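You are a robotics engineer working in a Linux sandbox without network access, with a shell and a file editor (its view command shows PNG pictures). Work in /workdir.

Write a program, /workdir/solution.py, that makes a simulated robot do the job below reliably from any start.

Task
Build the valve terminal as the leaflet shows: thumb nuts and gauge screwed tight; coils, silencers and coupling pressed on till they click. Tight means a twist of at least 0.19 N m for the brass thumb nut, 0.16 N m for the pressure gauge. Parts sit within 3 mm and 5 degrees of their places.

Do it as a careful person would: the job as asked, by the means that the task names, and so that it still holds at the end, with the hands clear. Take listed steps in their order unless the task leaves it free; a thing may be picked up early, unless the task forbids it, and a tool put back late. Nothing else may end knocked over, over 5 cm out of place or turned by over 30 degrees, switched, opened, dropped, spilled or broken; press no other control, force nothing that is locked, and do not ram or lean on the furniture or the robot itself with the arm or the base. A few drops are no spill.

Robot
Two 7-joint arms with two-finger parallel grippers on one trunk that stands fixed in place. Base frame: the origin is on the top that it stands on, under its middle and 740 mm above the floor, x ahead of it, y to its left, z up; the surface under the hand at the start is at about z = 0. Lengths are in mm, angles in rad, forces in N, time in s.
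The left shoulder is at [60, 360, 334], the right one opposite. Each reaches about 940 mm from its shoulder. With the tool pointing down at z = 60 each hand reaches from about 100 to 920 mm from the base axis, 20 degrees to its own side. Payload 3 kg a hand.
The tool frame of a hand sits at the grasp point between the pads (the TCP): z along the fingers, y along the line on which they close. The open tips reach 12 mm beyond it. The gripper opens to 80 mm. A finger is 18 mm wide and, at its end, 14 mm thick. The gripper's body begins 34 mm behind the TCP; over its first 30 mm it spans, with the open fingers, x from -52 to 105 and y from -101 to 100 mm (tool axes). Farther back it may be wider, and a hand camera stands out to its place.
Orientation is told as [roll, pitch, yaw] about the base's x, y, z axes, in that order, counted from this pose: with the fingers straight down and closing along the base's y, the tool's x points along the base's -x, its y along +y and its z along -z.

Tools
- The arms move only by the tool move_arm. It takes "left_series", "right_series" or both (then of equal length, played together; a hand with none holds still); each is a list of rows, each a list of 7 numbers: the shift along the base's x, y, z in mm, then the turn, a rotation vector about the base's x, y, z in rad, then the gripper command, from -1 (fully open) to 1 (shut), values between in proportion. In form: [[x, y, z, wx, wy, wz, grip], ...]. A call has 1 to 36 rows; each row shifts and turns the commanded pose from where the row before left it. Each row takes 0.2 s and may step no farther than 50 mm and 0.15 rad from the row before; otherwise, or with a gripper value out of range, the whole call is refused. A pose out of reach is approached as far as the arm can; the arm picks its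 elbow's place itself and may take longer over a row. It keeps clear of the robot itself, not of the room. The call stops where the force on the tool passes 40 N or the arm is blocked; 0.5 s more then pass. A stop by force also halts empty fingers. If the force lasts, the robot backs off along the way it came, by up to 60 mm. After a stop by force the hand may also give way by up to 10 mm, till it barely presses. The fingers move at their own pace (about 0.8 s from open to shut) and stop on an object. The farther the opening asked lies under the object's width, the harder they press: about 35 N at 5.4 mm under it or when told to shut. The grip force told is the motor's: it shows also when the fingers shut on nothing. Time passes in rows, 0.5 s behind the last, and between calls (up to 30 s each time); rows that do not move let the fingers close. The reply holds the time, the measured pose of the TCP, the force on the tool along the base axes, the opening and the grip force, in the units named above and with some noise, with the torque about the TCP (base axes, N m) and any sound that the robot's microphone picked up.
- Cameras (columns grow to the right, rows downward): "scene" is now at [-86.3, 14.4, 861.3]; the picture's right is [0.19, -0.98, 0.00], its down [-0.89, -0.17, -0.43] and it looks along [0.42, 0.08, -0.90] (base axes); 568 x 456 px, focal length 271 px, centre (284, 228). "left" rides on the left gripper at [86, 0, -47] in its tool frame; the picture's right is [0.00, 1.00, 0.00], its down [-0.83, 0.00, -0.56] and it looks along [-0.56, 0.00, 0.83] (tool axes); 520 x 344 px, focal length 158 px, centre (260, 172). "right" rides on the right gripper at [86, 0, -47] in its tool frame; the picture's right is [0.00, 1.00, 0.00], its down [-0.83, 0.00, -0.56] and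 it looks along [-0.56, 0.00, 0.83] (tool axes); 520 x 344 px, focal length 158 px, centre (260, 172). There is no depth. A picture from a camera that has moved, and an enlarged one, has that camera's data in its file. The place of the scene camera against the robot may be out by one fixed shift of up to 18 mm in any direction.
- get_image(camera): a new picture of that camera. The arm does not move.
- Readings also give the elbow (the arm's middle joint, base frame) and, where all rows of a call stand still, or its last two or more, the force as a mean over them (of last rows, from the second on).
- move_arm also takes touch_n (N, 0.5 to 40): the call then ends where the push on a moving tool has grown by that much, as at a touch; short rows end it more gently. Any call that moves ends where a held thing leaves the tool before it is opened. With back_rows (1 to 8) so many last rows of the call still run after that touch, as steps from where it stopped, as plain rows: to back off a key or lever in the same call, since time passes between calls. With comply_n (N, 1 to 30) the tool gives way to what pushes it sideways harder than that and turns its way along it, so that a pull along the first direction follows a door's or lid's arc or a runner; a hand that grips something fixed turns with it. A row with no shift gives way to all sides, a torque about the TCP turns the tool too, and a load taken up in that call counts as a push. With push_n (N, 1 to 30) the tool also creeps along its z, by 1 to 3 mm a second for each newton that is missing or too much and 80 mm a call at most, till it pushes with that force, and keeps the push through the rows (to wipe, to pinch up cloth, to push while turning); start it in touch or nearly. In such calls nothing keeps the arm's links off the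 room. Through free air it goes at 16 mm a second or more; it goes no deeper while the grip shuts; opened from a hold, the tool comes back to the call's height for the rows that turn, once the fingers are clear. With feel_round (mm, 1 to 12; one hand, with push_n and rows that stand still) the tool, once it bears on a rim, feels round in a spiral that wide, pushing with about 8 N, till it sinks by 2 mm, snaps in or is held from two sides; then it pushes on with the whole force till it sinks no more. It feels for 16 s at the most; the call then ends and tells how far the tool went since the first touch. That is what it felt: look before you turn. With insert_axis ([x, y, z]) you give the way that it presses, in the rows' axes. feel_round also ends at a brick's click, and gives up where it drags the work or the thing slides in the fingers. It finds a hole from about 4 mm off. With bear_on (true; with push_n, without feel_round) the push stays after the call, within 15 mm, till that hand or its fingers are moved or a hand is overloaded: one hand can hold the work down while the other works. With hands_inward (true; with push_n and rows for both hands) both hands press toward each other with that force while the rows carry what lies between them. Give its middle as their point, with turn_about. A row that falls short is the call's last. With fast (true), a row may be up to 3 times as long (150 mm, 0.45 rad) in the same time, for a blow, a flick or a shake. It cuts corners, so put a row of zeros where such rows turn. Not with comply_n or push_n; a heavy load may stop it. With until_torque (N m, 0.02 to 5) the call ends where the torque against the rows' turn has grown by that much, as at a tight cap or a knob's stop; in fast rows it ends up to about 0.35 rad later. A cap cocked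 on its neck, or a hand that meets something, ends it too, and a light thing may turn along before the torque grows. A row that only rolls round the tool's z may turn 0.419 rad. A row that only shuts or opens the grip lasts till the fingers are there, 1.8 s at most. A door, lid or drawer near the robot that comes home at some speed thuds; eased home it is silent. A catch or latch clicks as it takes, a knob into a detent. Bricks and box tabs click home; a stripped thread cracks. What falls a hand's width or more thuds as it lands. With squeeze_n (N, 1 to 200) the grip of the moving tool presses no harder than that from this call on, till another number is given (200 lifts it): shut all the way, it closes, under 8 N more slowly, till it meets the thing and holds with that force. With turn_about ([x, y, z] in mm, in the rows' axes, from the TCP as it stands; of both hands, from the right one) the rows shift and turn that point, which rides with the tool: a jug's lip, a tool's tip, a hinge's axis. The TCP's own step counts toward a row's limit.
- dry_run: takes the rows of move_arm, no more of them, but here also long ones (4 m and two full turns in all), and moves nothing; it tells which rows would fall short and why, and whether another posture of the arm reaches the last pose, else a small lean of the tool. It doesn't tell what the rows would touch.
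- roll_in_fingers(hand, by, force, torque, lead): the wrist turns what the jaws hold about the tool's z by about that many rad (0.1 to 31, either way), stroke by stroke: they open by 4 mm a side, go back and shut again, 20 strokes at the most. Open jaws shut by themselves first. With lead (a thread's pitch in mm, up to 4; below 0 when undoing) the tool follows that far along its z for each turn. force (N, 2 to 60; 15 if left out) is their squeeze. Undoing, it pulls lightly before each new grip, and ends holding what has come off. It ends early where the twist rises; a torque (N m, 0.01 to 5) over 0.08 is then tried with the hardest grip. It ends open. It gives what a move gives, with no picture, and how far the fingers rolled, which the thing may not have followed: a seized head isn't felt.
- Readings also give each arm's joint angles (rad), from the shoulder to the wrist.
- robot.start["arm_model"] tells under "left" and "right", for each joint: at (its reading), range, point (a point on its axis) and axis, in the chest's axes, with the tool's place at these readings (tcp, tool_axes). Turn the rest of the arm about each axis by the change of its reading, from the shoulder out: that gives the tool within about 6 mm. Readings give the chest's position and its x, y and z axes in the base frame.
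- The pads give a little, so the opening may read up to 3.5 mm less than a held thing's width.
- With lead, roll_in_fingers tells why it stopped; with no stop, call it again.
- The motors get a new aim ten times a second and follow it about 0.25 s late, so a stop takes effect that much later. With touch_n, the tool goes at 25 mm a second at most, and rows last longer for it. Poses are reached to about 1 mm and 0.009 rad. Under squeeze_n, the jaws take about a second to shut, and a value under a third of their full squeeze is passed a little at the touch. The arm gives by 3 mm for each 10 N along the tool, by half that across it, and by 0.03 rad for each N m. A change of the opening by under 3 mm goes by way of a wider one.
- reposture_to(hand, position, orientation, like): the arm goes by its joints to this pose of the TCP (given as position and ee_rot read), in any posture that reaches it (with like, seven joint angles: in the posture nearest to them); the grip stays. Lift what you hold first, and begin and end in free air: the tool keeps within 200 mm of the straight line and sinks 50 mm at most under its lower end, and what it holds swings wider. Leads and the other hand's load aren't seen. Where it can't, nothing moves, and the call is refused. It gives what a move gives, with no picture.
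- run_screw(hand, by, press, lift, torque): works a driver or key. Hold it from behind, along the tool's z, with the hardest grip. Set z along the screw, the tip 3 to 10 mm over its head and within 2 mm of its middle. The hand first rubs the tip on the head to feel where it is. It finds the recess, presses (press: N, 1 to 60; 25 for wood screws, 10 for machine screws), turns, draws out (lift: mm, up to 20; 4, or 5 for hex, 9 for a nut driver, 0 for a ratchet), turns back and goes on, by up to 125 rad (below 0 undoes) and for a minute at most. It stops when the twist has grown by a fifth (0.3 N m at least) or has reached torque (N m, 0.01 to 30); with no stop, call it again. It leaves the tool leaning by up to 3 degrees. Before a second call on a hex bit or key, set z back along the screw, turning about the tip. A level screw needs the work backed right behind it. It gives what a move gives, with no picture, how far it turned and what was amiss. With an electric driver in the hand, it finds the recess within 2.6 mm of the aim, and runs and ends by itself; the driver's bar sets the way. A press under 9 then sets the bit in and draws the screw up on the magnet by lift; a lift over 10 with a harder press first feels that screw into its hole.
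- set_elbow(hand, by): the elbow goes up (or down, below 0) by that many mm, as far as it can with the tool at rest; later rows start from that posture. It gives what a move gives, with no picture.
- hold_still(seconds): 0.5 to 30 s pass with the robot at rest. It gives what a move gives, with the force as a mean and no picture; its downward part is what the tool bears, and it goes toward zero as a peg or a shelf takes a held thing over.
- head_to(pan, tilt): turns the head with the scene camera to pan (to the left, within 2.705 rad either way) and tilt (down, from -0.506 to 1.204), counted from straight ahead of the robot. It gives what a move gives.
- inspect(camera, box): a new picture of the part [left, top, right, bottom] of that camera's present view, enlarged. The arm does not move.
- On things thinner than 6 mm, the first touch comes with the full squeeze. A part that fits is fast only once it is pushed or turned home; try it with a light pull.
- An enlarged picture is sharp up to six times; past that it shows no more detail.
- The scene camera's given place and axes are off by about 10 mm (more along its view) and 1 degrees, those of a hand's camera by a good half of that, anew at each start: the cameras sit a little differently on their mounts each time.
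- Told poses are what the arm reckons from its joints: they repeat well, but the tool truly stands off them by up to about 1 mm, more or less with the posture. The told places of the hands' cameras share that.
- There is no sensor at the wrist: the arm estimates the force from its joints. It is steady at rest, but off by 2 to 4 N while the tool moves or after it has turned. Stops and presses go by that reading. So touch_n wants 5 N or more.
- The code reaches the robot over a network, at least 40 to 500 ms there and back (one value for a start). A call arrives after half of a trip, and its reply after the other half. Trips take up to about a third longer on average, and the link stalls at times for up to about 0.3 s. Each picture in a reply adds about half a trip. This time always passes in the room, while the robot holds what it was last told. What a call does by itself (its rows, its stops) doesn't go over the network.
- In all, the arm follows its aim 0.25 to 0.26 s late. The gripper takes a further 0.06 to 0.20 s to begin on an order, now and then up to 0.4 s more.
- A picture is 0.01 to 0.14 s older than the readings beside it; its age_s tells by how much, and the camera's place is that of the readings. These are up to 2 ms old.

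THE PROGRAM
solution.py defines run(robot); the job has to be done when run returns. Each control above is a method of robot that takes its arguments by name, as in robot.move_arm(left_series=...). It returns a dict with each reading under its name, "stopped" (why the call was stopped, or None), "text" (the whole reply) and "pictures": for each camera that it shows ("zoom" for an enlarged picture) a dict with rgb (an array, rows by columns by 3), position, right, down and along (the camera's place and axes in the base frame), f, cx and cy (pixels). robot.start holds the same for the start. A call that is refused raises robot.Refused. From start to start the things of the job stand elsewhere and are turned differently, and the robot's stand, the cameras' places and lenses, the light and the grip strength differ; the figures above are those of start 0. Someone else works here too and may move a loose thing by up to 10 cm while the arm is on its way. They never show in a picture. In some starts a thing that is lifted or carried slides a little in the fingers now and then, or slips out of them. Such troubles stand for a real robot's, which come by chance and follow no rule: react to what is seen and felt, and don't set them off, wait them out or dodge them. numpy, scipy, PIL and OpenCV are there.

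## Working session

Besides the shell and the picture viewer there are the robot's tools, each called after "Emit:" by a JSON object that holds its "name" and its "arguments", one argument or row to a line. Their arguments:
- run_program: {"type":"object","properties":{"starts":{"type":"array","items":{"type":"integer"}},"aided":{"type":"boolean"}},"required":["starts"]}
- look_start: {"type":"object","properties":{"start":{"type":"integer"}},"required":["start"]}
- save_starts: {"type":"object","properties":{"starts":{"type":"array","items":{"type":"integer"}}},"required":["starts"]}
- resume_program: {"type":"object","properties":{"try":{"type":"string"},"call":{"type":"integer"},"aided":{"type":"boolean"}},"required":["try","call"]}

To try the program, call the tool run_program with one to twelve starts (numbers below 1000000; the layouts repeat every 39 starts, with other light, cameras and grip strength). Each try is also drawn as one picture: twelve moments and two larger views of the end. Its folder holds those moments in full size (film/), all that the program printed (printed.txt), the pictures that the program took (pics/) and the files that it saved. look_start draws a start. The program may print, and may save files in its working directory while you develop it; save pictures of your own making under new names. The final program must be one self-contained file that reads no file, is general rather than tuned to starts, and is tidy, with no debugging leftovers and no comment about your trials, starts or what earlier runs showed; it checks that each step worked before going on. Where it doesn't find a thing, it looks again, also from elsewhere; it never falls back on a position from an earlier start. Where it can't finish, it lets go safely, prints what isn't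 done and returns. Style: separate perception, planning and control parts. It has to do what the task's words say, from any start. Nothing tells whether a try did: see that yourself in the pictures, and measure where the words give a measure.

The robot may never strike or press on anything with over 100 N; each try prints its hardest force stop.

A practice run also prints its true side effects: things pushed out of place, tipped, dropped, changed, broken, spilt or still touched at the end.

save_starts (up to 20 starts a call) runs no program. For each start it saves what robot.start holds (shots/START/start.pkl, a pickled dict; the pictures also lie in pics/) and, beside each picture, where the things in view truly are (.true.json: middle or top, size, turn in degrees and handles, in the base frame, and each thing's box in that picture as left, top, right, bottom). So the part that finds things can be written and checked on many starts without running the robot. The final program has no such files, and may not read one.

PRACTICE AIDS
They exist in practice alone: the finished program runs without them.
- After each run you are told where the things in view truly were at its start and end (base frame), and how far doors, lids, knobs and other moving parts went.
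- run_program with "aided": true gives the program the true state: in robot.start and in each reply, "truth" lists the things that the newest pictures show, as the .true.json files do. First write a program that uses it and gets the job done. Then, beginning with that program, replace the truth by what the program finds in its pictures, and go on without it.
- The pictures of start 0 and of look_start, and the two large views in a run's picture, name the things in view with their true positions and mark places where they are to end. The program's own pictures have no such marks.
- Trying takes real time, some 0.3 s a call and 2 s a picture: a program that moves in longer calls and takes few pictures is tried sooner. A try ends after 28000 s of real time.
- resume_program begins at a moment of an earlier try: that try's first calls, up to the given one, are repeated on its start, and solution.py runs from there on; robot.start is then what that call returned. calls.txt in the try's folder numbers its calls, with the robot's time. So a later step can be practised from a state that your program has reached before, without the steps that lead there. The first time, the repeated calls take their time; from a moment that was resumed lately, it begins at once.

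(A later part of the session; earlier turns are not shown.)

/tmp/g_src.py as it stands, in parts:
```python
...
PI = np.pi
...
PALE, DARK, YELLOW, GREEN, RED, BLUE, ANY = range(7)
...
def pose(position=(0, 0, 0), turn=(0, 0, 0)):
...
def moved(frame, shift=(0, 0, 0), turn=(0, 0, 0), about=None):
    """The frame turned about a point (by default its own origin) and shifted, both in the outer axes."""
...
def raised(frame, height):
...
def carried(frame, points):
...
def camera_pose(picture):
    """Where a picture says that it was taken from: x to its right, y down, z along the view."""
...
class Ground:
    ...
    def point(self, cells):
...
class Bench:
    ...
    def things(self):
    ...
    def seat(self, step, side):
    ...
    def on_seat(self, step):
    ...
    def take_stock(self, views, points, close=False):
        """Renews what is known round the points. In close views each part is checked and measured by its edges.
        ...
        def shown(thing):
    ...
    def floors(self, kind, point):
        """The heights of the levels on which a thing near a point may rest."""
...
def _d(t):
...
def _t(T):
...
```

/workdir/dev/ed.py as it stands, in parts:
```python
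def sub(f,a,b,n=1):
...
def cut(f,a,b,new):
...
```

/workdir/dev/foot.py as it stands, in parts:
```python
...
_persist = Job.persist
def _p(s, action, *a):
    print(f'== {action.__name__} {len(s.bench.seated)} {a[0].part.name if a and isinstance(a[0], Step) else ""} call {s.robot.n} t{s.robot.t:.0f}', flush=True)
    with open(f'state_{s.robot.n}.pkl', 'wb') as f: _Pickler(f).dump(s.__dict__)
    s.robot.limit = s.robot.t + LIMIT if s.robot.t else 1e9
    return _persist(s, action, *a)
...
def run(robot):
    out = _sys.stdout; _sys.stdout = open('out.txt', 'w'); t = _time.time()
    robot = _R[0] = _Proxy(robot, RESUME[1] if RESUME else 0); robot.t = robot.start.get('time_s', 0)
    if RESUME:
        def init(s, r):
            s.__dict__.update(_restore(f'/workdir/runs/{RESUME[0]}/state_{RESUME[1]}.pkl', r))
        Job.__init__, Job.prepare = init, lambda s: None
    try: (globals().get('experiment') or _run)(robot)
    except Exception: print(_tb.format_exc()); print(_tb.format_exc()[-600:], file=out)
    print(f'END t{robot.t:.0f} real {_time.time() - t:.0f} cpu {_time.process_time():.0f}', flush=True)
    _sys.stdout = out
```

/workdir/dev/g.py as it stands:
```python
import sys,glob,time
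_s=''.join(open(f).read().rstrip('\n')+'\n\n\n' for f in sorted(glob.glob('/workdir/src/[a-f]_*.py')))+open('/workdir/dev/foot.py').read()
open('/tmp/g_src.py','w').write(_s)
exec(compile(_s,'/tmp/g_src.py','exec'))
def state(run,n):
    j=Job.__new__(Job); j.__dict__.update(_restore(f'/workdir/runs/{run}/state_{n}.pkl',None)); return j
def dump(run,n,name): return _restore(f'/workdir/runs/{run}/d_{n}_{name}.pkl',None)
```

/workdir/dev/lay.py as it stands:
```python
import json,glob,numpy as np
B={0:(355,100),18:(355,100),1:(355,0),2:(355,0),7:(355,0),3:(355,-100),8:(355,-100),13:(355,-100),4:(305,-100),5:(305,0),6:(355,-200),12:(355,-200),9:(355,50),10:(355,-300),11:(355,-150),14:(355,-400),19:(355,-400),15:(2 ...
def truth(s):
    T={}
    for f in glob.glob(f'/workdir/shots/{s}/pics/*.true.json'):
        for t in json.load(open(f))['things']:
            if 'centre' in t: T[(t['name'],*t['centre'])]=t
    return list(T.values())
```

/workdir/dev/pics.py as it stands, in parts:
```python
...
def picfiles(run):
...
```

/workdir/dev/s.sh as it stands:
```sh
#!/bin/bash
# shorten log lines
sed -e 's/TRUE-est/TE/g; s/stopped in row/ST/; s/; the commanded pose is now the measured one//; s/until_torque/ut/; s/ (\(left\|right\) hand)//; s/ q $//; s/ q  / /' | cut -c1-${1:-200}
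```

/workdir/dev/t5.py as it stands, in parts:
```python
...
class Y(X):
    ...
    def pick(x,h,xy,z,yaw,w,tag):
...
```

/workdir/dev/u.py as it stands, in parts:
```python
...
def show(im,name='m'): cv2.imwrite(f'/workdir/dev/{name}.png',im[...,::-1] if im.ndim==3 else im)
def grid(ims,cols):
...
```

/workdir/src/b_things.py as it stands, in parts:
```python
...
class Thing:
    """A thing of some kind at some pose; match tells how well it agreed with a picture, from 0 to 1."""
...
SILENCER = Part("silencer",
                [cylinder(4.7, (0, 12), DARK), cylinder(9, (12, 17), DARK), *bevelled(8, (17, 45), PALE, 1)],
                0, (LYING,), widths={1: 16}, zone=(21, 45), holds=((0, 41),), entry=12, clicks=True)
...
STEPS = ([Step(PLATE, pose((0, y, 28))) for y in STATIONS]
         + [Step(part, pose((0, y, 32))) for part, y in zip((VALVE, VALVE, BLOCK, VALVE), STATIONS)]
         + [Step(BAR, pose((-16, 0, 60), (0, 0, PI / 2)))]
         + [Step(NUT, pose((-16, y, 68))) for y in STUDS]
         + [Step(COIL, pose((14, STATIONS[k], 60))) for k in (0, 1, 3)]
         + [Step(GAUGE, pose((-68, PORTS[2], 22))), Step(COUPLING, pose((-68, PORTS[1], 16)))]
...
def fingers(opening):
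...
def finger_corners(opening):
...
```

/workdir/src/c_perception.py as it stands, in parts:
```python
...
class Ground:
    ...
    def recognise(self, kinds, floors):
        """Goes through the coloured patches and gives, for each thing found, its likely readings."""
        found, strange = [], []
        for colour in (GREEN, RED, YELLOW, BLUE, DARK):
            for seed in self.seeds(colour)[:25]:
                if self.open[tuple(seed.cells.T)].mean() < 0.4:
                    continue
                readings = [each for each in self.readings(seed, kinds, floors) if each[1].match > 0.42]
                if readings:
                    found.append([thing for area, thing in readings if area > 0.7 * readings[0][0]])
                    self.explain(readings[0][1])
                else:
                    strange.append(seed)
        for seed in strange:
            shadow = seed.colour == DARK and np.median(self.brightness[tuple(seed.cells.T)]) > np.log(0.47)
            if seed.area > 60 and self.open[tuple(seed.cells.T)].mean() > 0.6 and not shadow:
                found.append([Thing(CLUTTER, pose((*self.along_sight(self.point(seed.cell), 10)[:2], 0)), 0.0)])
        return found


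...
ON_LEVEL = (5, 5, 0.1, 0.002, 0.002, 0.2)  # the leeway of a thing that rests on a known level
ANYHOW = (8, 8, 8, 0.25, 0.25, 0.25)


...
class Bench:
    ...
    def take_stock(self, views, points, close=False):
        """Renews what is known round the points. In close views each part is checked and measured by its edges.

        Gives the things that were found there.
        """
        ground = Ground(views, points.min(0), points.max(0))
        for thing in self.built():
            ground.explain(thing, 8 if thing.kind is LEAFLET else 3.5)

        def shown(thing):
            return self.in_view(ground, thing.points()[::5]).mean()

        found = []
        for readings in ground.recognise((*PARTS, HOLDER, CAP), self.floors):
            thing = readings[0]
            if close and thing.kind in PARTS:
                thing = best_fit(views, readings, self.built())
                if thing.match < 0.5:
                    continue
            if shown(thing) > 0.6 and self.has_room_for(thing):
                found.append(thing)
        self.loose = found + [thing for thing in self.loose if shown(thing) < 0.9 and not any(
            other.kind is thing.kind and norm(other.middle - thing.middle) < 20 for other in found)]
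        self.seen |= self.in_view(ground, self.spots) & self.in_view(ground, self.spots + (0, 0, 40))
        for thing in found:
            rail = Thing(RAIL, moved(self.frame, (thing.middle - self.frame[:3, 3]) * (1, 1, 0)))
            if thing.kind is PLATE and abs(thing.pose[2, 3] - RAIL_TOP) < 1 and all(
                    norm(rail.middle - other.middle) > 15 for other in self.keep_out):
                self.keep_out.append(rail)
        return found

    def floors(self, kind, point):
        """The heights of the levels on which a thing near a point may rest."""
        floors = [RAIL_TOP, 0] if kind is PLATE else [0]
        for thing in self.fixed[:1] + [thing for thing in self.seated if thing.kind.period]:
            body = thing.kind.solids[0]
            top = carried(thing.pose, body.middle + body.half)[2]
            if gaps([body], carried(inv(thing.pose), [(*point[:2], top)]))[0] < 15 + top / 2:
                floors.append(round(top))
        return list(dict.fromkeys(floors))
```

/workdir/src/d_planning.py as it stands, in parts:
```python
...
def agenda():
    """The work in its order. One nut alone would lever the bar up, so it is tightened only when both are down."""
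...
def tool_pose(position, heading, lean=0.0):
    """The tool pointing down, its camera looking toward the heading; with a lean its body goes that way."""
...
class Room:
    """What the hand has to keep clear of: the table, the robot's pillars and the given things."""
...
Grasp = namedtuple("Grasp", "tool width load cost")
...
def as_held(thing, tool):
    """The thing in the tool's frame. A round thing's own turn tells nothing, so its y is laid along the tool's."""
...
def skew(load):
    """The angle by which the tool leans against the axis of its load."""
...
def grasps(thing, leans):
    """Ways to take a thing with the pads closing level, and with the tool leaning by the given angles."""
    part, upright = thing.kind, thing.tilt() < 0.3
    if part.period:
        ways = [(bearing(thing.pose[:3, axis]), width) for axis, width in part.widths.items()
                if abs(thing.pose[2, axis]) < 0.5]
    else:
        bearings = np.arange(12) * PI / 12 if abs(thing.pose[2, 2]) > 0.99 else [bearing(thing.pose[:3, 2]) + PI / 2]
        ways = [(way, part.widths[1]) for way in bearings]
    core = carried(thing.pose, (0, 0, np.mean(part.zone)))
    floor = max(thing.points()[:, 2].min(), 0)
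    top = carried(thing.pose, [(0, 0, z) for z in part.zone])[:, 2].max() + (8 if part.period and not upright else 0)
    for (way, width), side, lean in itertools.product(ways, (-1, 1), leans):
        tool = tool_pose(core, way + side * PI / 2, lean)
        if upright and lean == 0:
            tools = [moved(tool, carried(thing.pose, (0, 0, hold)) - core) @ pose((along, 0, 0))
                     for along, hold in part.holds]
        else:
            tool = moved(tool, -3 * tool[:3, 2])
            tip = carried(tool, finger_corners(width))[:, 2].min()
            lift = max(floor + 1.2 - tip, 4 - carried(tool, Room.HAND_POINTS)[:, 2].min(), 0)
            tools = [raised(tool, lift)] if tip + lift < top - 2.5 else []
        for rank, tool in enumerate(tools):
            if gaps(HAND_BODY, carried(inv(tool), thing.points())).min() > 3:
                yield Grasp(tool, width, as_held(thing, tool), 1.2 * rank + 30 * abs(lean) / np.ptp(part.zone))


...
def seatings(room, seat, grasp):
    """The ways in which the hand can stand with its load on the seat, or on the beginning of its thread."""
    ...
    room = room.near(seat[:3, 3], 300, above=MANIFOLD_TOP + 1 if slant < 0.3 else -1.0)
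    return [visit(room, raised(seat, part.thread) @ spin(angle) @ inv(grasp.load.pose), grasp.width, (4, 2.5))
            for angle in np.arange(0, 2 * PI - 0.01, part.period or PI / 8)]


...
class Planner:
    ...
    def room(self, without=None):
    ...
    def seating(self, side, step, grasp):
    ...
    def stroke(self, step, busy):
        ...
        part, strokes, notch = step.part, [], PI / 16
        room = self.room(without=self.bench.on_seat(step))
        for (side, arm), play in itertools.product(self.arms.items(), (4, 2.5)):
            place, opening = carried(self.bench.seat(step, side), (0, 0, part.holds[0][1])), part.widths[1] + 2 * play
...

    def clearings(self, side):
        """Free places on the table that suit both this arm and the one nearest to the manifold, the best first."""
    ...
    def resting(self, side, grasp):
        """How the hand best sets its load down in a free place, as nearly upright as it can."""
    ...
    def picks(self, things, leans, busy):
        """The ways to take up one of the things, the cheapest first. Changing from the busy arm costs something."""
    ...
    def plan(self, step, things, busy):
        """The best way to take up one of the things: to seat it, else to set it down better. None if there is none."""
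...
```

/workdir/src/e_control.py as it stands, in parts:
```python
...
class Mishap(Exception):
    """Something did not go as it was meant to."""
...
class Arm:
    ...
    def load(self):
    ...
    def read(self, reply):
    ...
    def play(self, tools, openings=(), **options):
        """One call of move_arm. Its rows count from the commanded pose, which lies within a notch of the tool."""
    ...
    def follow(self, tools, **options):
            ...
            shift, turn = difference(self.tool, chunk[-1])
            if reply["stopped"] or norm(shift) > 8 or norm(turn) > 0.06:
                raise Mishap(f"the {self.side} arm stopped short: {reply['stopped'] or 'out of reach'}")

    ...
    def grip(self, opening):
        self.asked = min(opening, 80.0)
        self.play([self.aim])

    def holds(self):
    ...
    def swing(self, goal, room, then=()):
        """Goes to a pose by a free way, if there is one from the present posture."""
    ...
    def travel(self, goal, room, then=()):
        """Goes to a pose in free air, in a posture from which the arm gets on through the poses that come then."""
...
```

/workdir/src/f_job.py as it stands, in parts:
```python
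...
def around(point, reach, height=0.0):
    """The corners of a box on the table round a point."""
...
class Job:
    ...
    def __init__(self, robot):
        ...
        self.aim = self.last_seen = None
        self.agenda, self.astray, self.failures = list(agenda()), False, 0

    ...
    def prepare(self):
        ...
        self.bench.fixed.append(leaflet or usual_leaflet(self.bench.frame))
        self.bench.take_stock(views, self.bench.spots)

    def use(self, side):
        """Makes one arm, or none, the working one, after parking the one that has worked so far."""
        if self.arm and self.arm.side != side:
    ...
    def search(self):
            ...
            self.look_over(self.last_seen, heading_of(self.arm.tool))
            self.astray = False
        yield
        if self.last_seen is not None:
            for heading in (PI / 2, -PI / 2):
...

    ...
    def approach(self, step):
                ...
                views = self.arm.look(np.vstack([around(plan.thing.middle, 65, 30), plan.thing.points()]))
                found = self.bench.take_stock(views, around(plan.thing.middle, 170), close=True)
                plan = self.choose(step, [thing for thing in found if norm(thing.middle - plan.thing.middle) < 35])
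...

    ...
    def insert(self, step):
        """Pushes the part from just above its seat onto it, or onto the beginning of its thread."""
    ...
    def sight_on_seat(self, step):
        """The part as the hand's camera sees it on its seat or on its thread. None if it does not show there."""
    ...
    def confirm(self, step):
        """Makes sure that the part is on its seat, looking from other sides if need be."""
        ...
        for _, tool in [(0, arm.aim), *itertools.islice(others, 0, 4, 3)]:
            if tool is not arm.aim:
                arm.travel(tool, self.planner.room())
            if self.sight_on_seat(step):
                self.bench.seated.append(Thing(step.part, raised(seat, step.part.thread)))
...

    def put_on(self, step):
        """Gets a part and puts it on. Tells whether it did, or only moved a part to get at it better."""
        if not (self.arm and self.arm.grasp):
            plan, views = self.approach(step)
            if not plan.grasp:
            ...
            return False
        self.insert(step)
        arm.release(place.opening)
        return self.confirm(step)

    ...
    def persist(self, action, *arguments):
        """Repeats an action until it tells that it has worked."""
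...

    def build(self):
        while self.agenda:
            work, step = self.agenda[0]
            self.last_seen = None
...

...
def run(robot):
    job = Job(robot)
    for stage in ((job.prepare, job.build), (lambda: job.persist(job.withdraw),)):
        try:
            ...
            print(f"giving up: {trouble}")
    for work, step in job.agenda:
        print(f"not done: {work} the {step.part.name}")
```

```bash
cd /workdir/dev && python -c "
from lay import *
for s in (3,6):
    print(s,[(t['name'].split()[-1],*np.round(t['centre']).astype(int).tolist()) for t in truth(s)])
"; sed -n '243,300p' ../runs/018_start6/out.txt | ./s.sh 220
```

```text
3 [('plate', 276, 94, 12), ('valve', 249, 331, 26), ('plate', 275, 157, 12), ('valve', 189, 201, 26), ('plate', 281, 216, 12), ('block', 497, 328, 14), ('plate', 275, 265, 12), ('valve', 413, 206, 26), ('bar', 498, 35, 4), ('nut', 444, -507, 8), ('nut', 378, -321, 8), ('coil', 485, -164, 14), ('coil', 180, -35, 14), ('coil', 408, 96, 14), ('gauge', 170, -98, 17), ('silencer', 483, -215, 23)]
6 [('plate', 280, -2, 12), ('valve', 404, 60, 26), ('plate', 276, 66, 12), ('valve', 100, -46, 26), ('plate', 287, 115, 12), ('block', 141, 230, 14), ('plate', 274, 166, 12), ('valve', 394, 135, 26), ('bar', 432, -148, 4), ('nut', 216, -238, 8), ('nut', 379, -381, 8), ('coil', 299, 236, 14), ('coil', 238, -186, 14), ('coil', 541, 138, 14), ('gauge', 597, -430, 17), ('silencer', 333, -361, 23)]
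== put_on 5 solenoid valve call 184 t281
plan: solenoid valve of 1: left cost 1.2 valve(393.0,135.4,-0.0 y-173.5 t0.0 m0.97) [393.0,135.4,22.0 h97 l0] w56 o74 c0.0 
  #185 dry ok
  #186 t285  {left: 8} [392.9, 135.3, 123.8] [0.005, 0.002, 1.683] F [-1.3, -6.2, -2.3] T 1.11 o 73.7
  #187 inspect left [175, 86, 365, 212]
take_stock: valve(393.4,135.3,-0.0 y-173.3 t0.0 m0.83) cpu1.2
plan: solenoid valve of 1: left cost 1.6 valve(393.4,135.3,-0.0 y-173.3 t0.0 m0.83) [393.4,135.3,22.0 h97 l0] w56 o74 c0.0 
  #188 t288  {left: 3} [392.8, 135.4, 70.9] [0.005, -0.004, 1.682] F [-2.7, -5.7, 1.0] T 1.34 o 73.7
  #189 inspect left [189, 149, 345, 253]
fit[fetch]: valve(393.4,135.3,-0.0 y-173.3 t0.0 m0.83) -> valve(393.8,135.8,-0.0 y-173.4 t0.0 m0.94)  TE [ 0.2 -0.8  0.5] y97.0 t0
fit[fetch]: valve(393.8,135.8,-0.0 y-173.4 t0.0 m0.94) -> valve(393.6,135.6,0.0 y-173.4 t0.0 m0.88)  TE [ 0.4 -0.6  0.5] y97.0 t0
  #190 t289  {left: 1} [393.7, 135.3, 71.1] [0.005, -0.004, 1.682] F [-2.2, -6.6, 0.9] T 1.31 o 73.7
  #191 t293  {left: 13, touch_n: 8} [393.6, 135.2, 21.5] [0.005, -0.004, 1.682] F [2.2, -1.0, -0.4] T -0.08 o 73.7 q [1.6, 0.6, -0.8, 2.6, 1.2, 0.4, 1.4]
  #192 t294  {left: 1} [393.6, 135.2, 21.5] [0.005, -0.004, 1.682] F [1.7, -0.3, -0.3] T -0.09 o 55.8
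  #193 t296  {left: 5} [393.1, 135.4, 122.8] [0.005, -0.004, 1.682] F [-0.5, 0.8, -2.5] T -0.2 o 55.8
  #194 dry ok
  #195 t302  {left: 24} [354.4, -177.6, 123.2] [0.002, -0.002, -1.564] F [3.8, 5.2, -2.3] T -1.23 o 55.8 q [1.4, 0.5, -0.4, 2.0, 0.3, 0.7, -0.7]
  #196 t303  {left: 2} [354.5, -177.9, 78.3] [0.003, -0.003, -1.562] F [2.0, 5.7, -3.7] T -1.25 o 55.8
  #197 inspect left [155, 185, 396, 344]
fit_load: valve(-0.3,0.0,21.5 y90.0 t179.8 m1.00) -> valve(2.4,-0.3,20.8 y89.9 t179.5 m0.85) TE [-0.2 -1.3 -1. ] y-89.0 t0 
  #198 t305  {left: 2} [353.8, -177.3, 122.7] [0.002, -0.004, -1.571] F [2.8, 5.8, -3.2] T -1.26 o 55.8
  #199 dry ok
  #200 t306  {left: 1} [354.7, -179.9, 122.8] [0.002, -0.011, -1.571] F [2.2, 6.8, -3.2] T -1.23 o 55.8
  #201 t307  {left: 2} [354.7, -180.5, 77.8] [0.002, -0.012, -1.571] F [3.3, 7.1, -3.0] T -1.45 o 55.8
  #202 inspect left [153, 182, 398, 344]
fit_load: valve(2.4,-0.3,20.8 y89.9 t179.5 m0.85) -> valve(2.5,-0.5,20.8 y89.8 t179.5 m0.84) TE [-0.1 -0.9 -0.4] y-90.0 t1 
  #203 t308  {left: 1} [354.6, -180.5, 65.5] [0.002, -0.011, -1.571] F [2.8, 6.9, -2.1] T -1.4 o 55.8
  #204 t311  {left: 10, push_n: 8, comply_n: 3} [355.0, -178.2, 53.6] [0.01, -0.014, -1.574] F [0.3, 1.1, 6.4] T -1.46 o 55.8 q [1.4, 0.7, -0.3, 2.0, 0.4, 0.6, -0.7]
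  #205 t313  {left: 1} [355.2, -178.3, 53.6] [0.011, -0.014, -1.572] F [2.3, 8.3, -1.7] T -1.45 o 64.0
  #206 t314  {left: 2} [355.2, -174.4, 107.8] [0.012, -0.009, -1.574] F [2.2, 7.4, -2.3] T -1.37 o 64.0
trying again: the left arm stopped short: out of reach
  #207 t315  {left: 1} [355.2, -174.6, 113.3] [0.01, -0.009, -1.576] F [2.6, 7.2, -2.8] T -1.43 o 64.0
  #208 dry ok
  #209 t316  {left: 2} [353.7, -157.3, 148.7] [0.012, -0.004, -1.574] F [3.3, 8.1, -3.1] T -1.44 o 80.0
  #210 inspect left [0, 0, 264, 175]
  #211 inspect left [0, 111, 264, 286]
  #212 inspect left [256, 0, 520, 175]
  #213 inspect left [256, 111, 520, 286]
take_stock: nut(379.0,-381.7,0.0 y95.1 t0.0 m0.90) nut(215.3,-237.6,0.0 y48.5 t0.0 m0.95) coil(237.1,-185.6,0.0 y57.7 t0.0 m0.85) bar(431.7,-147.6,0.0 y100.6 t0.0 m0.91) silencer(322.4,-362.8,9.0 y-5.0 t90.0 m0.48) silen
  #214 dry ok
  #215 t326  {left: 19} [364.0, -194.3, 148.8] [0.004, 0.0, 2.089] F [4.4, 7.8, -2.5] T -1.37 o 80.0 q [1.0, 0.5, 0.1, 1.9, -0.0, 0.8, -3.1]
  #216 inspect left [0, 0, 264, 175]
  #217 inspect left [0, 122, 264, 297]
  #218 inspect left [256, 0, 520, 175]
  #219 inspect left [256, 122, 520, 297]
take_stock: nut(214.8,-237.3,0.0 y171.1 t0.0 m0.98) coil(236.8,-185.3,0.0 y155.7 t0.0 m0.54) bar(431.7,-147.6,0.0 y100.5 t0.0 m0.94) coupling(217.8,-381.1,0.0 y-152.7 t0.0 m0.91) silencer(176.2,-93.1,0.0 y140.0 t0.0 m0.7
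  #220 dry ok
  #221 t338  {left: 19} [354.1, -156.8, 149.1] [0.008, 0.001, -1.567] F [2.3, 6.1, -3.3] T -1.38 o 80.0 q [1.5, 0.4, -0.4, 2.1, 0.2, 0.7, -0.7]
  #222 inspect left [0, 0, 264, 175]
  #223 inspect left [0, 111, 264, 286]
  #224 inspect left [256, 0, 520, 175]
  #225 inspect left [256, 111, 520, 286]
take_stock: nut(378.6,-381.9,0.0 y94.5 t0.0 m0.90) nut(215.0,-238.0,0.0 y51.5 t0.0 m0.94) coil(236.8,-186.8,0.0 y58.4 t0.0 m0.83) bar(431.4,-147.8,0.0 y100.6 t0.0 m0.90) silencer(338.0,-320.2,37.0 y117.6 t90.0 m0.43) sil
plan: solenoid valve of 1: None 
  #226 dry ok
  #227 t352  {left: 36} [307.3, 805.9, 386.6] [0.009, -0.002, 0.881] F [0.1, 2.8, -1.3] T -0.42 o 80.0 q [0.3, -0.4, -1.2, 2.1, -0.4, 1.3, 0.1]
  #228 t357  {left: 21} [-246.3, 703.2, 319.6] [0.004, 0.0, 2.306] F [0.5, -0.1, -2.2] T 0.11 o 80.0 q [-0.9, -0.8, -1.2, 2.3, -0.8, 1.3, 0.6]
  #229 head_to 0 1.2
```

View /workdir/runs/018_start3/film.png

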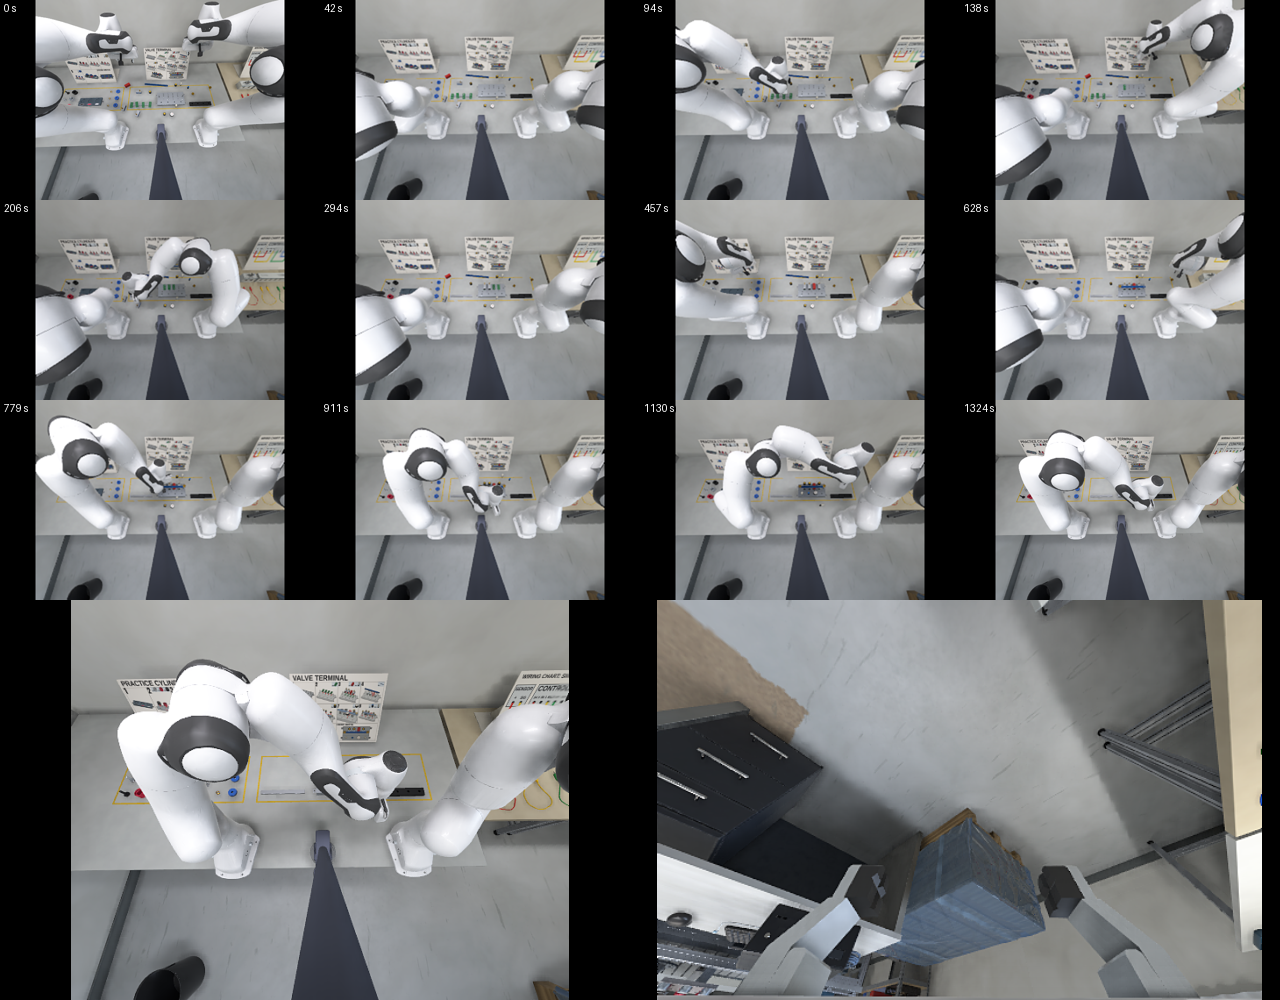

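```bash
cd /workdir && grep -n -o "silencer(\(1\|2\)[0-9.,-]* y[-0-9.]* t[0-9.]* m[0-9.]*" runs/018_start3/out.txt | head; for r in 012 013 014 015; do grep -o "silencer(\(1\|2\)[0-9.,-]* y[-0-9.]* t[0-9.]* m[0-9.]*" runs/${r}_start3/out.txt | head -2; done; python - <<'E'
import json,glob
for f in glob.glob('/workdir/shots/3/pics/*.true.json'):
    print(f,[(t['name'],t.get('centre')) for t in json.load(open(f))['things'] if 'silen' in t['name']])
E
ls runs/018_start3/*.pkl | grep stock | sed 's/.*d_//' | sort -n | tr '\n' ' '
```

```text
72:silencer(250.2,-140.4,0.0 y63.4 t0.0 m0.77
818:silencer(286.6,-9.2,16.0 y0.0 t0.0 m1.00
818:silencer(286.8,-9.3,16.0 y0.0 t0.1 m0.94
862:silencer(180.3,-159.6,9.0 y-79.9 t90.0 m0.96
863:silencer(180.3,-159.6,9.0 y-79.9 t90.0 m0.96
867:silencer(178.6,-160.4,9.0 y105.5 t90.0 m0.82
930:silencer(179.6,-160.6,9.0 y-78.0 t90.0 m0.93
931:silencer(179.6,-160.6,9.0 y-78.0 t90.0 m0.93
935:silencer(178.4,-160.3,9.0 y106.6 t90.0 m0.82
1044:silencer(180.1,-159.1,9.0 y-75.8 t90.0 m0.94
silencer(250.6,-140.6,0.0 y64.8 t0.0 m0.90
silencer(242.2,-123.7,28.0 y153.3 t0.0 m0.43
/workdir/shots/3/pics/000_scene.true.json [('silencer', [483.0, -215.0, 23.0])]
/workdir/shots/3/pics/000_right.true.json [('silencer', [483.0, -215.0, 23.0])]
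/workdir/shots/3/pics/000_left.true.json [('silencer', [483.0, -215.0, 23.0])]
56_stock.pkl 60_stock.pkl 84_stock.pkl 103_stock.pkl 127_stock.pkl 149_stock.pkl 170_stock.pkl 194_stock.pkl 245_stock.pkl 266_stock.pkl 291_stock.pkl 303_stock.pkl 327_stock.pkl 383_stock.pkl 471_stock.pkl 490_stock.pkl 512_stock.pkl 536_stock.pkl 594_stock.pkl 618_stock.pkl 645_stock.pkl 651_stock.pkl 657_stock.pkl 663_stock.pkl 669_stock.pkl 675_stock.pkl 678_stock.pkl 684_stock.pkl 690_stock.pkl 696_stock.pkl 700_stock.pkl 706_stock.pkl 712_stock.pkl 718_stock.pkl 721_stock.pkl 727_stock.pkl 733_stock.pkl 739_stock.pkl 745_stock.pkl 751_stock.pkl 757_stock.pkl 763_stock.pkl 769_stock.pkl 778_stock.pkl 782_stock.pkl 786_stock.pkl 792_stock.pkl 799_stock.pkl 806_stock.pkl 812_stock.pkl 818_stock.pkl 824_stock.pkl 830_stock.pkl 836_stock.pkl 840_stock.pkl 846_stock.pkl 
```

```bash
cd /workdir && grep -n "inspect\|get_image" runs/018_start3/out.txt | awk '{print $2}' | tr -d '#' | tr '\n' ' ' | cut -c1-700; echo; grep -v "^  #" runs/018_start3/out.txt | grep "^==\|take_stock" | cut -c1-230 | sed -n '2,48p'
```

```text
6 7 8 9 10 11 12 15 18 21 24 27 33 36 39 42 45 50 51 52 53 54 55 56 60 62 70 76 84 86 94 100 103 105 116 124 127 129 140 146 149 151 160 166 170 172 181 187 194 196 204 212 245 247 258 266 268 276 285 291 303 305 316 323 327 329 340 346 377 383 387 395 400 438 456 468 471 473 481 486 490 492 503 508 512 514 525 532 536 538 549 557 591 594 596 604 614 618 620 631 638 642 643 644 645 648 649 650 651 654 655 656 657 660 661 662 663 666 667 668 669 672 673 674 675 678 681 682 683 684 687 688 689 690 693 694 695 696 699 700 703 704 705 706 709 710 711 712 715 716 717 718 721 724 725 726 727 730 731 732 733 736 737 738 739 742 743 744 745 748 749 750 751 754 755 756 757 760 761 762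 763 766 767 768

== put_on 0 seal plate call 56 t79
take_stock: plate(275.6,94.5,10.0 y175.7 t0.0 m0.94) plate(274.8,158.2,10.0 y-176.2 t0.0 m0.89) cpu1.4
== put_on 1 seal plate call 76 t116
take_stock: plate(281.1,216.3,10.0 y-169.6 t0.0 m0.94) plate(275.5,158.1,10.0 y-176.4 t0.0 m0.91) valve(189.7,201.6,0.0 y160.7 t0.0 m0.82) cpu1.3
== put_on 2 seal plate call 100 t162
take_stock: plate(275.9,265.7,10.0 y177.5 t0.0 m0.92) plate(281.4,217.0,10.0 y-169.5 t0.0 m0.88) valve(249.3,332.7,-0.0 y165.0 t0.0 m0.89) cpu1.4
== put_on 3 seal plate call 124 t198
take_stock: plate(281.2,216.7,10.0 y-169.6 t0.0 m0.92) valve(189.3,201.8,-0.0 y160.8 t0.0 m0.81) cpu1.6
== put_on 4 solenoid valve call 146 t227
take_stock: valve(189.5,202.2,-0.0 y160.6 t0.0 m0.75) cpu0.7
== put_on 5 solenoid valve call 166 t256
take_stock: valve(413.0,207.2,-0.0 y-93.1 t0.0 m0.92) cpu1.2
== put_on 6 blanking block call 187 t284
take_stock: block(496.7,329.2,-0.0 y124.6 t0.0 m1.00) cap(429.6,415.6,0.0 y86.5 t0.0 m0.84) cpu0.5
== put_on 7 solenoid valve call 212 t328
take_stock: valve(249.1,332.6,-0.0 y165.0 t0.0 m0.92) cap(279.3,416.2,0.0 y-144.7 t0.0 m0.87) cap(356.8,416.9,0.0 y-162.5 t0.0 m0.85) cpu0.9
take_stock: valve(493.1,-391.5,-0.0 y179.8 t0.0 m0.82) thing(482.0,-349.6,0.0 y0.0 t0.0 m0.00) 
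== put_on 8 clamp bar call 285 t432
take_stock: bar(498.0,35.5,-0.1 y82.6 t0.0 m0.85) 
take_stock: coil(407.9,97.2,0.0 y-172.7 t0.0 m0.83) bar(475.6,35.8,-0.0 y82.4 t0.0 m0.97) cpu2.4
== put_on 9 thumb nut call 323 t506
take_stock: nut(377.6,-320.1,0.0 y132.5 t0.0 m0.99) coupling(443.4,-281.3,-0.0 y158.6 t0.0 m0.90) holder(271.5,-362.8,0.0 y90.1 t0.0 m0.97) cpu2.0
== screw 10 thumb nut call 346 t532
== put_on 10 thumb nut call 377 t611
take_stock: nut(444.6,-505.8,0.0 y166.5 t0.0 m0.93) 
== screw 11 thumb nut call 400 t646
== screw 11 thumb nut call 438 t762
== screw 11 thumb nut call 456 t802
== put_on 11 valve coil call 468 t818
take_stock: coil(484.8,-163.3,-0.0 y126.6 t0.0 m0.80) coupling(443.4,-281.1,-0.0 y110.1 t0.0 m0.92) silencer(483.1,-213.5,-0.0 y-165.3 t0.0 m0.96) cpu1.1
== put_on 12 valve coil call 486 t840
take_stock: coil(408.0,97.0,0.0 y101.1 t0.0 m0.87) cpu1.6
== put_on 13 valve coil call 508 t868
take_stock: coil(179.8,-34.1,0.0 y100.0 t0.0 m0.83) gauge(169.3,-97.1,-0.0 y-146.1 t0.0 m0.84) cpu2.4
== put_on 14 pressure gauge call 532 t899
take_stock: gauge(169.6,-97.3,-0.0 y-150.5 t0.0 m0.82) cpu1.5
== screw 15 pressure gauge call 557 t926
== put_on 15 hose coupling call 591 t1005
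take_stock: coupling(443.4,-281.3,-0.0 y104.9 t0.0 m0.93) silencer(483.1,-213.8,-0.0 y86.9 t0.0 m0.81) cpu0.8
== put_on 16 silencer call 614 t1034
take_stock: silencer(483.2,-213.7,-0.0 y-157.5 t0.0 m0.88) cpu0.9
== put_on 17 silencer call 638 t1061
take_stock: thing(468.0,-26.9,0.0 y0.0 t0.0 m0.00) cpu6.7
take_stock: thing(466.1,147.5,0.0 y0.0 t0.0 m0.00) thing(466.4,-59.9,0.0 y0.0 t0.0 m0.00) cpu7.4
take_stock:  cpu8.5
take_stock:  
take_stock:  
```

```bash
cd /workdir/dev && cat > t20.py <<'E'
from g import *
from u import show, grid
from pics import picfiles
import json
F=picfiles(sys.argv[1]); P=np.array([float(x) for x in sys.argv[2:5]]); ims=[]
lo,hi=(int(sys.argv[5]),int(sys.argv[6])) if len(sys.argv)>5 else (0,1e9)
for n,f in F.items():
    if not lo<=n<=hi: continue
    j=json.load(open(f.replace('.png','.json'))); im=cv2.imread(f)[...,::-1]
    if 'right' not in j: print(j.keys()); break
    c=camera_pose(j); l=carried(inv(c),P)
    if l[2]<20: continue
    u,v=np.array([j['cx'],j['cy']])+j['f']*l[:2]/l[2]
    if 0<u<im.shape[1] and 0<v<im.shape[0]:
        r=j['f']*75/l[2]; s=100/r
        t=cv2.warpAffine(im,np.array([[s,0,100-s*u],[0,s,100-s*v]]),(200,200)); cv2.putText(t,str(n),(3,16),0,.6,(255,0,0),2); ims.append(t)
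print(len(ims)); show(grid(ims[:24],6))
E
python t20.py 018_start3 250 -140 22 49 660
```

```text
13
```

View /workdir/dev/m.png

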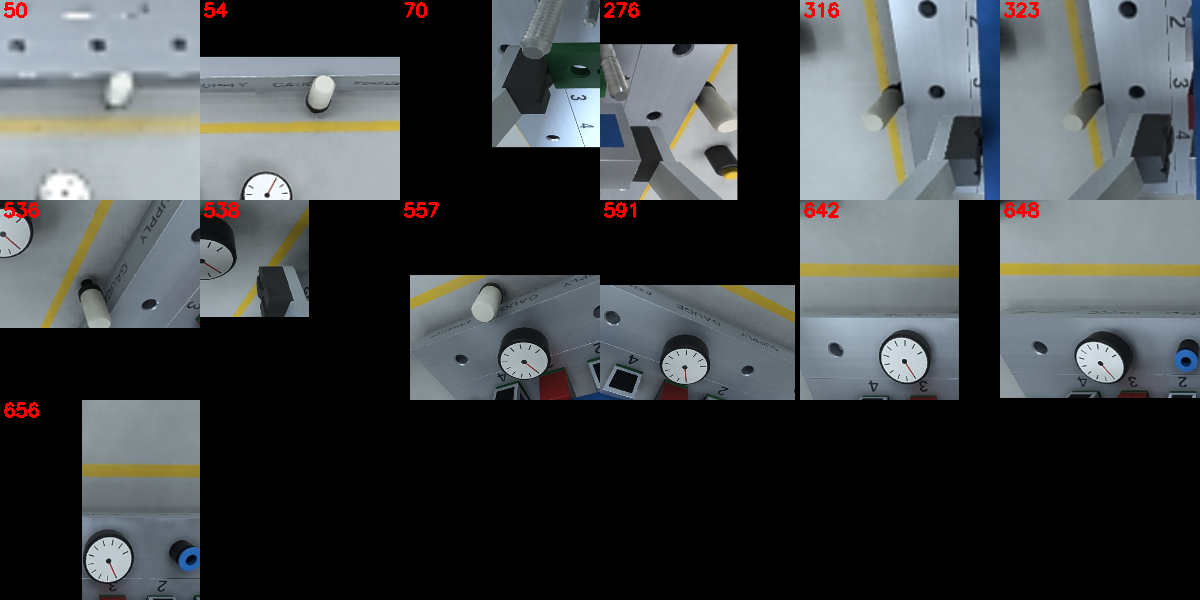

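```bash
cd /workdir/dev && cat > t21.py <<'E'
from g import *
j=state('018_start3',638); b=j.bench; p=j.planner
a=dump('018_start3',678,'stock'); print(len(a))
bb=a[0]; print([_d(t) for t in bb.loose])
p.bench=bb
th=[t for t in bb.loose if t.kind is SILENCER][0]
print(th.pose)
for leans in ((0,),p.LEANS):
    for pl in p.picks([th],leans,'left'):
        print(pl.side,round(pl.cost,1),_t(pl.pick.tool),pl.pick.cost, round(skew(pl.grasp.load),2), (p.seating(pl.side,STEPS[17],pl.grasp).cost, p.resting(pl.side,pl.grasp).cost) if pl.cost<99 else '')
print(p.clearings('left'))
E
python t21.py
```

```text
3Traceback (most recent call last):
  File "/workdir/dev/t21.py", line 4, in <module>
    bb=a[0]; print([_d(t) for t in bb.loose])
                    ^^
NameError: name '_d' is not defined. Did you mean: 'id'?
```

```bash
cd /workdir/dev && echo "__all__=[k for k in dict(globals()) if not k.startswith('__')]" >> g.py && python t21.py
```

```text
3
['silencer(178.6,-160.4,9.0 y105.5 t90.0 m0.82)', 'thing(464.8,106.4,0.0 y0.0 t0.0 m0.00)', 'thing(465.0,-33.3,0.0 y0.0 t0.0 m0.00)', 'holder(271.5,-362.8,0.0 y90.1 t0.0 m0.97)', 'cap(279.3,416.2,0.0 y-144.7 t0.0 m0.87)', 'cap(356.8,416.9,0.0 y-162.5 t0.0 m0.85)', 'cap(429.6,415.6,0.0 y86.5 t0.0 m0.84)']
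[[  -0.       0.966    0.257  178.611]
 [   0.       0.257   -0.966 -160.387]
 [  -1.      -0.      -0.       8.999]
 [   0.       0.       0.       1.   ]]
right inf [187.1,-192.3,13.2 h-75 l0] inf 1.57 
left inf [187.1,-192.3,13.2 h-75 l0] inf 1.57 
right inf [187.1,-192.3,13.2 h105 l0] inf 1.57 
left inf [187.1,-192.3,13.2 h105 l0] inf 1.57 
right inf [187.3,-193.1,15.3 h-75 l-17] inf 1.27 
left inf [187.3,-193.1,15.3 h-75 l-17] inf 1.27 
right inf [186.9,-191.4,15.3 h-75 l17] inf 1.87 
left inf [186.9,-191.4,15.3 h-75 l17] inf 1.87 
right inf [187.5,-193.9,16.2 h-75 l-34] inf 0.97 
left inf [187.5,-193.9,16.2 h-75 l-34] inf 0.97 
right inf [186.7,-190.8,16.1 h-75 l30] inf 2.09 
left inf [186.7,-190.8,16.1 h-75 l30] inf 2.09 
right inf [187.6,-194.3,16.1 h-75 l-45] inf 0.79 
left inf [187.6,-194.3,16.1 h-75 l-45] inf 0.79 
right inf [187.7,-194.5,15.8 h-75 l-50] inf 0.69 
left inf [187.7,-194.5,15.8 h-75 l-50] inf 0.69 
right inf [186.9,-191.4,15.3 h105 l-17] inf 1.87 
left inf [186.9,-191.4,15.3 h105 l-17] inf 1.87 
right inf [187.3,-193.1,15.3 h105 l17] inf 1.27 
left inf [187.3,-193.1,15.3 h105 l17] inf 1.27 
right inf [186.7,-190.6,16.2 h105 l-34] inf 2.17 
left inf [186.7,-190.6,16.2 h105 l-34] inf 2.17 
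right inf [187.5,-193.7,16.1 h105 l30] inf 1.05 
left inf [187.5,-193.7,16.1 h105 l30] inf 1.05 
right inf [186.6,-190.2,16.1 h105 l-45] inf 2.35 
left inf [186.6,-190.2,16.1 h105 l-45] inf 2.35 
right inf [186.5,-190.0,15.8 h105 l-50] inf 2.45 
left inf [186.5,-190.0,15.8 h105 l-50] inf 2.45 
[array([174.57 ,  -4.857,   0.   ]), array([418.071, 213.573,   0.   ]), array([369.404, 140.8  ,   0.   ]), array([174.487,  67.86 ,   0.   ])]
```

```bash
cd /workdir/dev && cat ed.py && cat > p13.py <<'E'
from ed import *
sub(C,'''        self.loose = found + [thing for thing in self.loose if shown(thing) < 0.9 and not any(
            other.kind is thing.kind and norm(other.middle - thing.middle) < 20 for other in found)]
''','''        kept = []
        for thing in self.loose:
            missed = shown(thing) > 0.9
            thing.match -= 0.5 * missed
            if thing.match >= 0 and not any(norm(other.middle - thing.middle) < 20 for other in found
                                            if other.kind is thing.kind or (missed and other.match > thing.match)):
                kept.append(thing)
        self.loose = found + kept
''')
sub(C,'''        Gives the things that were found there.
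''','''        Gives the things that were found there. One that was clearly seen before is kept in mind if it is missed once.
''')
sub(C,'''                floors.append(round(top))
''','''                floors.append(round(top))
        for step in STEPS:
            if step.part is kind and norm((self.frame @ step.seat)[:2, 3] - point[:2]) < 45 and not self.on_seat(step):
                floors.append(step.seat[2, 3] + kind.thread + 5 * kind.clicks)
''')
sub(C,'''        """The heights of the levels on which a thing near a point may rest."""''','''        """The heights at which a thing near a point may rest: on some level, or loosely on its seat."""''')
sub(C,'''                else:
                    strange.append(seed)''','''                elif colour != YELLOW:
                    strange.append(seed)''')
sub(C,'''ANYHOW = (8, 8, 8, 0.25, 0.25, 0.25)
''','')
sub(F,'''                found = self.bench.take_stock(views, around(plan.thing.middle, 170), close=True)''','''                plan.thing.match = 0.0
                found = self.bench.take_stock(views, around(plan.thing.middle, 170), close=True)''')
sub(F,"self.agenda, self.astray, self.failures = list(agenda()), False, 0","self.agenda, self.astray, self.unconfirmed, self.failures = list(agenda()), False, False, 0")
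sub(F,'''                self.astray = False
                return True
        raise Mishap(f"the {step.part.name} is not seen on its seat")''','''                self.astray = self.unconfirmed = False
                return True
        self.unconfirmed = False
        raise Mishap(f"the {step.part.name} is not seen on its seat")''')
sub(F,'''        if not (self.arm and self.arm.grasp):
            plan, views''','''        if self.unconfirmed:
            return self.confirm(step)
        if not (self.arm and self.arm.grasp):
            plan, views''')
sub(F,'''        self.insert(step)
        arm.release''','''        self.insert(step)
        self.unconfirmed = True
        arm.release''')
sub(F,'''            if tool is not arm.aim:
                arm.travel(tool, self.planner.room())
            if self.sight_on_seat(step):''','''            if (tool is arm.aim or arm.swing(tool, self.planner.room())) and self.sight_on_seat(step):''')
sub(F,'''        self.bench.take_stock(views, self.bench.spots)

''','''        self.bench.take_stock(views, self.bench.spots)
        return True

''')
sub(F,'''    def build(self):
''','''    def build(self):
        self.persist(self.prepare)
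''')
cut(F,'''    for stage in ((job.prepare''','''    for work, step in job.agenda''','''    for stage in (job.build, lambda: job.persist(job.withdraw)):
        try:
            stage()
        except (Mishap, LookupError, robot.Refused) as trouble:
            print(f"giving up: {trouble}")
''')
sub(E,'norm(shift) > 8 or','norm(shift) > 12 or')
sub(E,'''        self.asked = min(opening, 80.0)
        self.play([self.aim])
''','''        """Opens or shuts the fingers. A stop by force halts them, so they are told again after one."""
        self.asked = min(opening, 80.0)
        for _ in range(3):
            if not self.play([self.aim])["stopped"]:
                break
''')
sub(D,'grasp.width, (4, 2.5))','grasp.width, (7, 4, 2.5))')
sub(D,'''        room = self.room(without=self.bench.on_seat(step))
''','''        room = Room([Thing(thing.kind, raised(thing.pose, 4 * (thing in self.bench.loose)))
                     for thing in self.bench.things() if thing is not self.bench.on_seat(step)])
''')
sub(D,'''    """Ways to take a thing with the pads closing level, and with the tool leaning by the given angles."""''','''    """Ways to take a thing with the tool leaning by the given angles. The pads close level, or nearly so."""''')
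sub(D,'''    for (way, width), side, lean in itertools.product(ways, (-1, 1), leans):
        tool = tool_pose(core, way + side * PI / 2, lean)
''','''    rolls = (0,) if upright or part.period else (0, 0.2, -0.2)
    for (way, width), side, lean, roll in itertools.product(ways, (-1, 1), leans, rolls):
        tool = moved(tool_pose(core, way + side * PI / 2, lean), turn=roll * thing.pose[:3, 2])
''')
sub(D,"tip = carried(tool, finger_corners(width))[:, 2].min()","tip = carried(tool, finger_corners(width + 10))[:, 2].min()")
sub(D,'''                yield Grasp(tool, width, as_held(thing, tool), 1.2 * rank + 30 * abs(lean) / np.ptp(part.zone))''','''                cost = 1.2 * rank + 30 * abs(lean) / np.ptp(part.zone) + 20 * abs(roll)
                yield Grasp(tool, width, as_held(thing, tool), cost)''')
E
python p13.py && python - <<'E'
s=open('foot.py').read()
s=s.replace('''def _p(s, action, *a):
''','''def _p(s, action, *a):
    if not s.bench or action.__name__ == '<lambda>': return _persist(s, action, *a)
''').replace("lambda s: None","lambda s: True")
open('foot.py','w').write(s)
E
python t21.py | grep -v "inf \["
```

```text
def sub(f,a,b,n=1):
    f='/workdir/'+f if '/' in f else '/workdir/src/'+f
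    s=open(f).read(); assert s.count(a)>=1,(f,a); open(f,'w').write(s.replace(a,b) if n==0 else s.replace(a,b,n))
def cut(f,a,b,new):
    "replace from a up to (not including) b"
    f='/workdir/'+f if '/' in f else '/workdir/src/'+f
    s=open(f).read(); i=s.index(a); j=s.index(b,i+1) if b else len(s); open(f,'w').write(s[:i]+new+s[j:])
A,B,C,D,E,F='a_geometry.py','b_things.py','c_perception.py','d_planning.py','e_control.py','f_job.py'
3
['silencer(178.6,-160.4,9.0 y105.5 t90.0 m0.82)', 'thing(464.8,106.4,0.0 y0.0 t0.0 m0.00)', 'thing(465.0,-33.3,0.0 y0.0 t0.0 m0.00)', 'holder(271.5,-362.8,0.0 y90.1 t0.0 m0.97)', 'cap(279.3,416.2,0.0 y-144.7 t0.0 m0.87)', 'cap(356.8,416.9,0.0 y-162.5 t0.0 m0.85)', 'cap(429.6,415.6,0.0 y86.5 t0.0 m0.84)']
[[  -0.       0.966    0.257  178.611]
 [   0.       0.257   -0.966 -160.387]
 [  -1.      -0.      -0.       8.999]
 [   0.       0.       0.       1.   ]]
right 9.8 [186.5,-192.4,18.3 h105 l0] 1.3333333333333333 1.57 (inf, np.float64(9.452759859732396))
right 9.8 [186.5,-192.4,18.3 h-75 l-0] 1.3333333333333333 1.57 (inf, np.float64(9.461498184586718))
left 12.5 [186.5,-192.4,18.3 h-75 l-0] 1.3333333333333333 1.57 (inf, np.float64(9.856796250421603))
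left 12.8 [186.5,-192.4,18.3 h105 l0] 1.3333333333333333 1.57 (inf, np.float64(9.966806861029074))
right 9.9 [186.3,-191.6,20.4 h-75 l17] 1.3333333333333333 1.87 (inf, np.float64(9.526603055819443))
right 10.0 [186.3,-191.6,20.4 h105 l-17] 1.3333333333333333 1.87 (inf, np.float64(9.462722548962029))
left 12.9 [186.3,-191.6,20.4 h-75 l17] 1.3333333333333333 1.87 (inf, np.float64(9.89609040862562))
left 13.2 [186.3,-191.6,20.4 h105 l-17] 1.3333333333333333 1.87 (inf, np.float64(9.656735638440127))
right 14.4 [186.2,-191.0,21.2 h-75 l30] 5.793738341777236 2.09 (inf, np.float64(9.767728269474222))
left 18.2 [186.2,-191.0,21.2 h-75 l30] 5.793738341777236 2.09 (inf, np.float64(9.785984971618861))
[array([174.57 ,  -4.857,   0.   ]), array([418.071, 213.573,   0.   ]), array([369.404, 140.8  ,   0.   ]), array([174.487,  67.86 ,   0.   ])]
```

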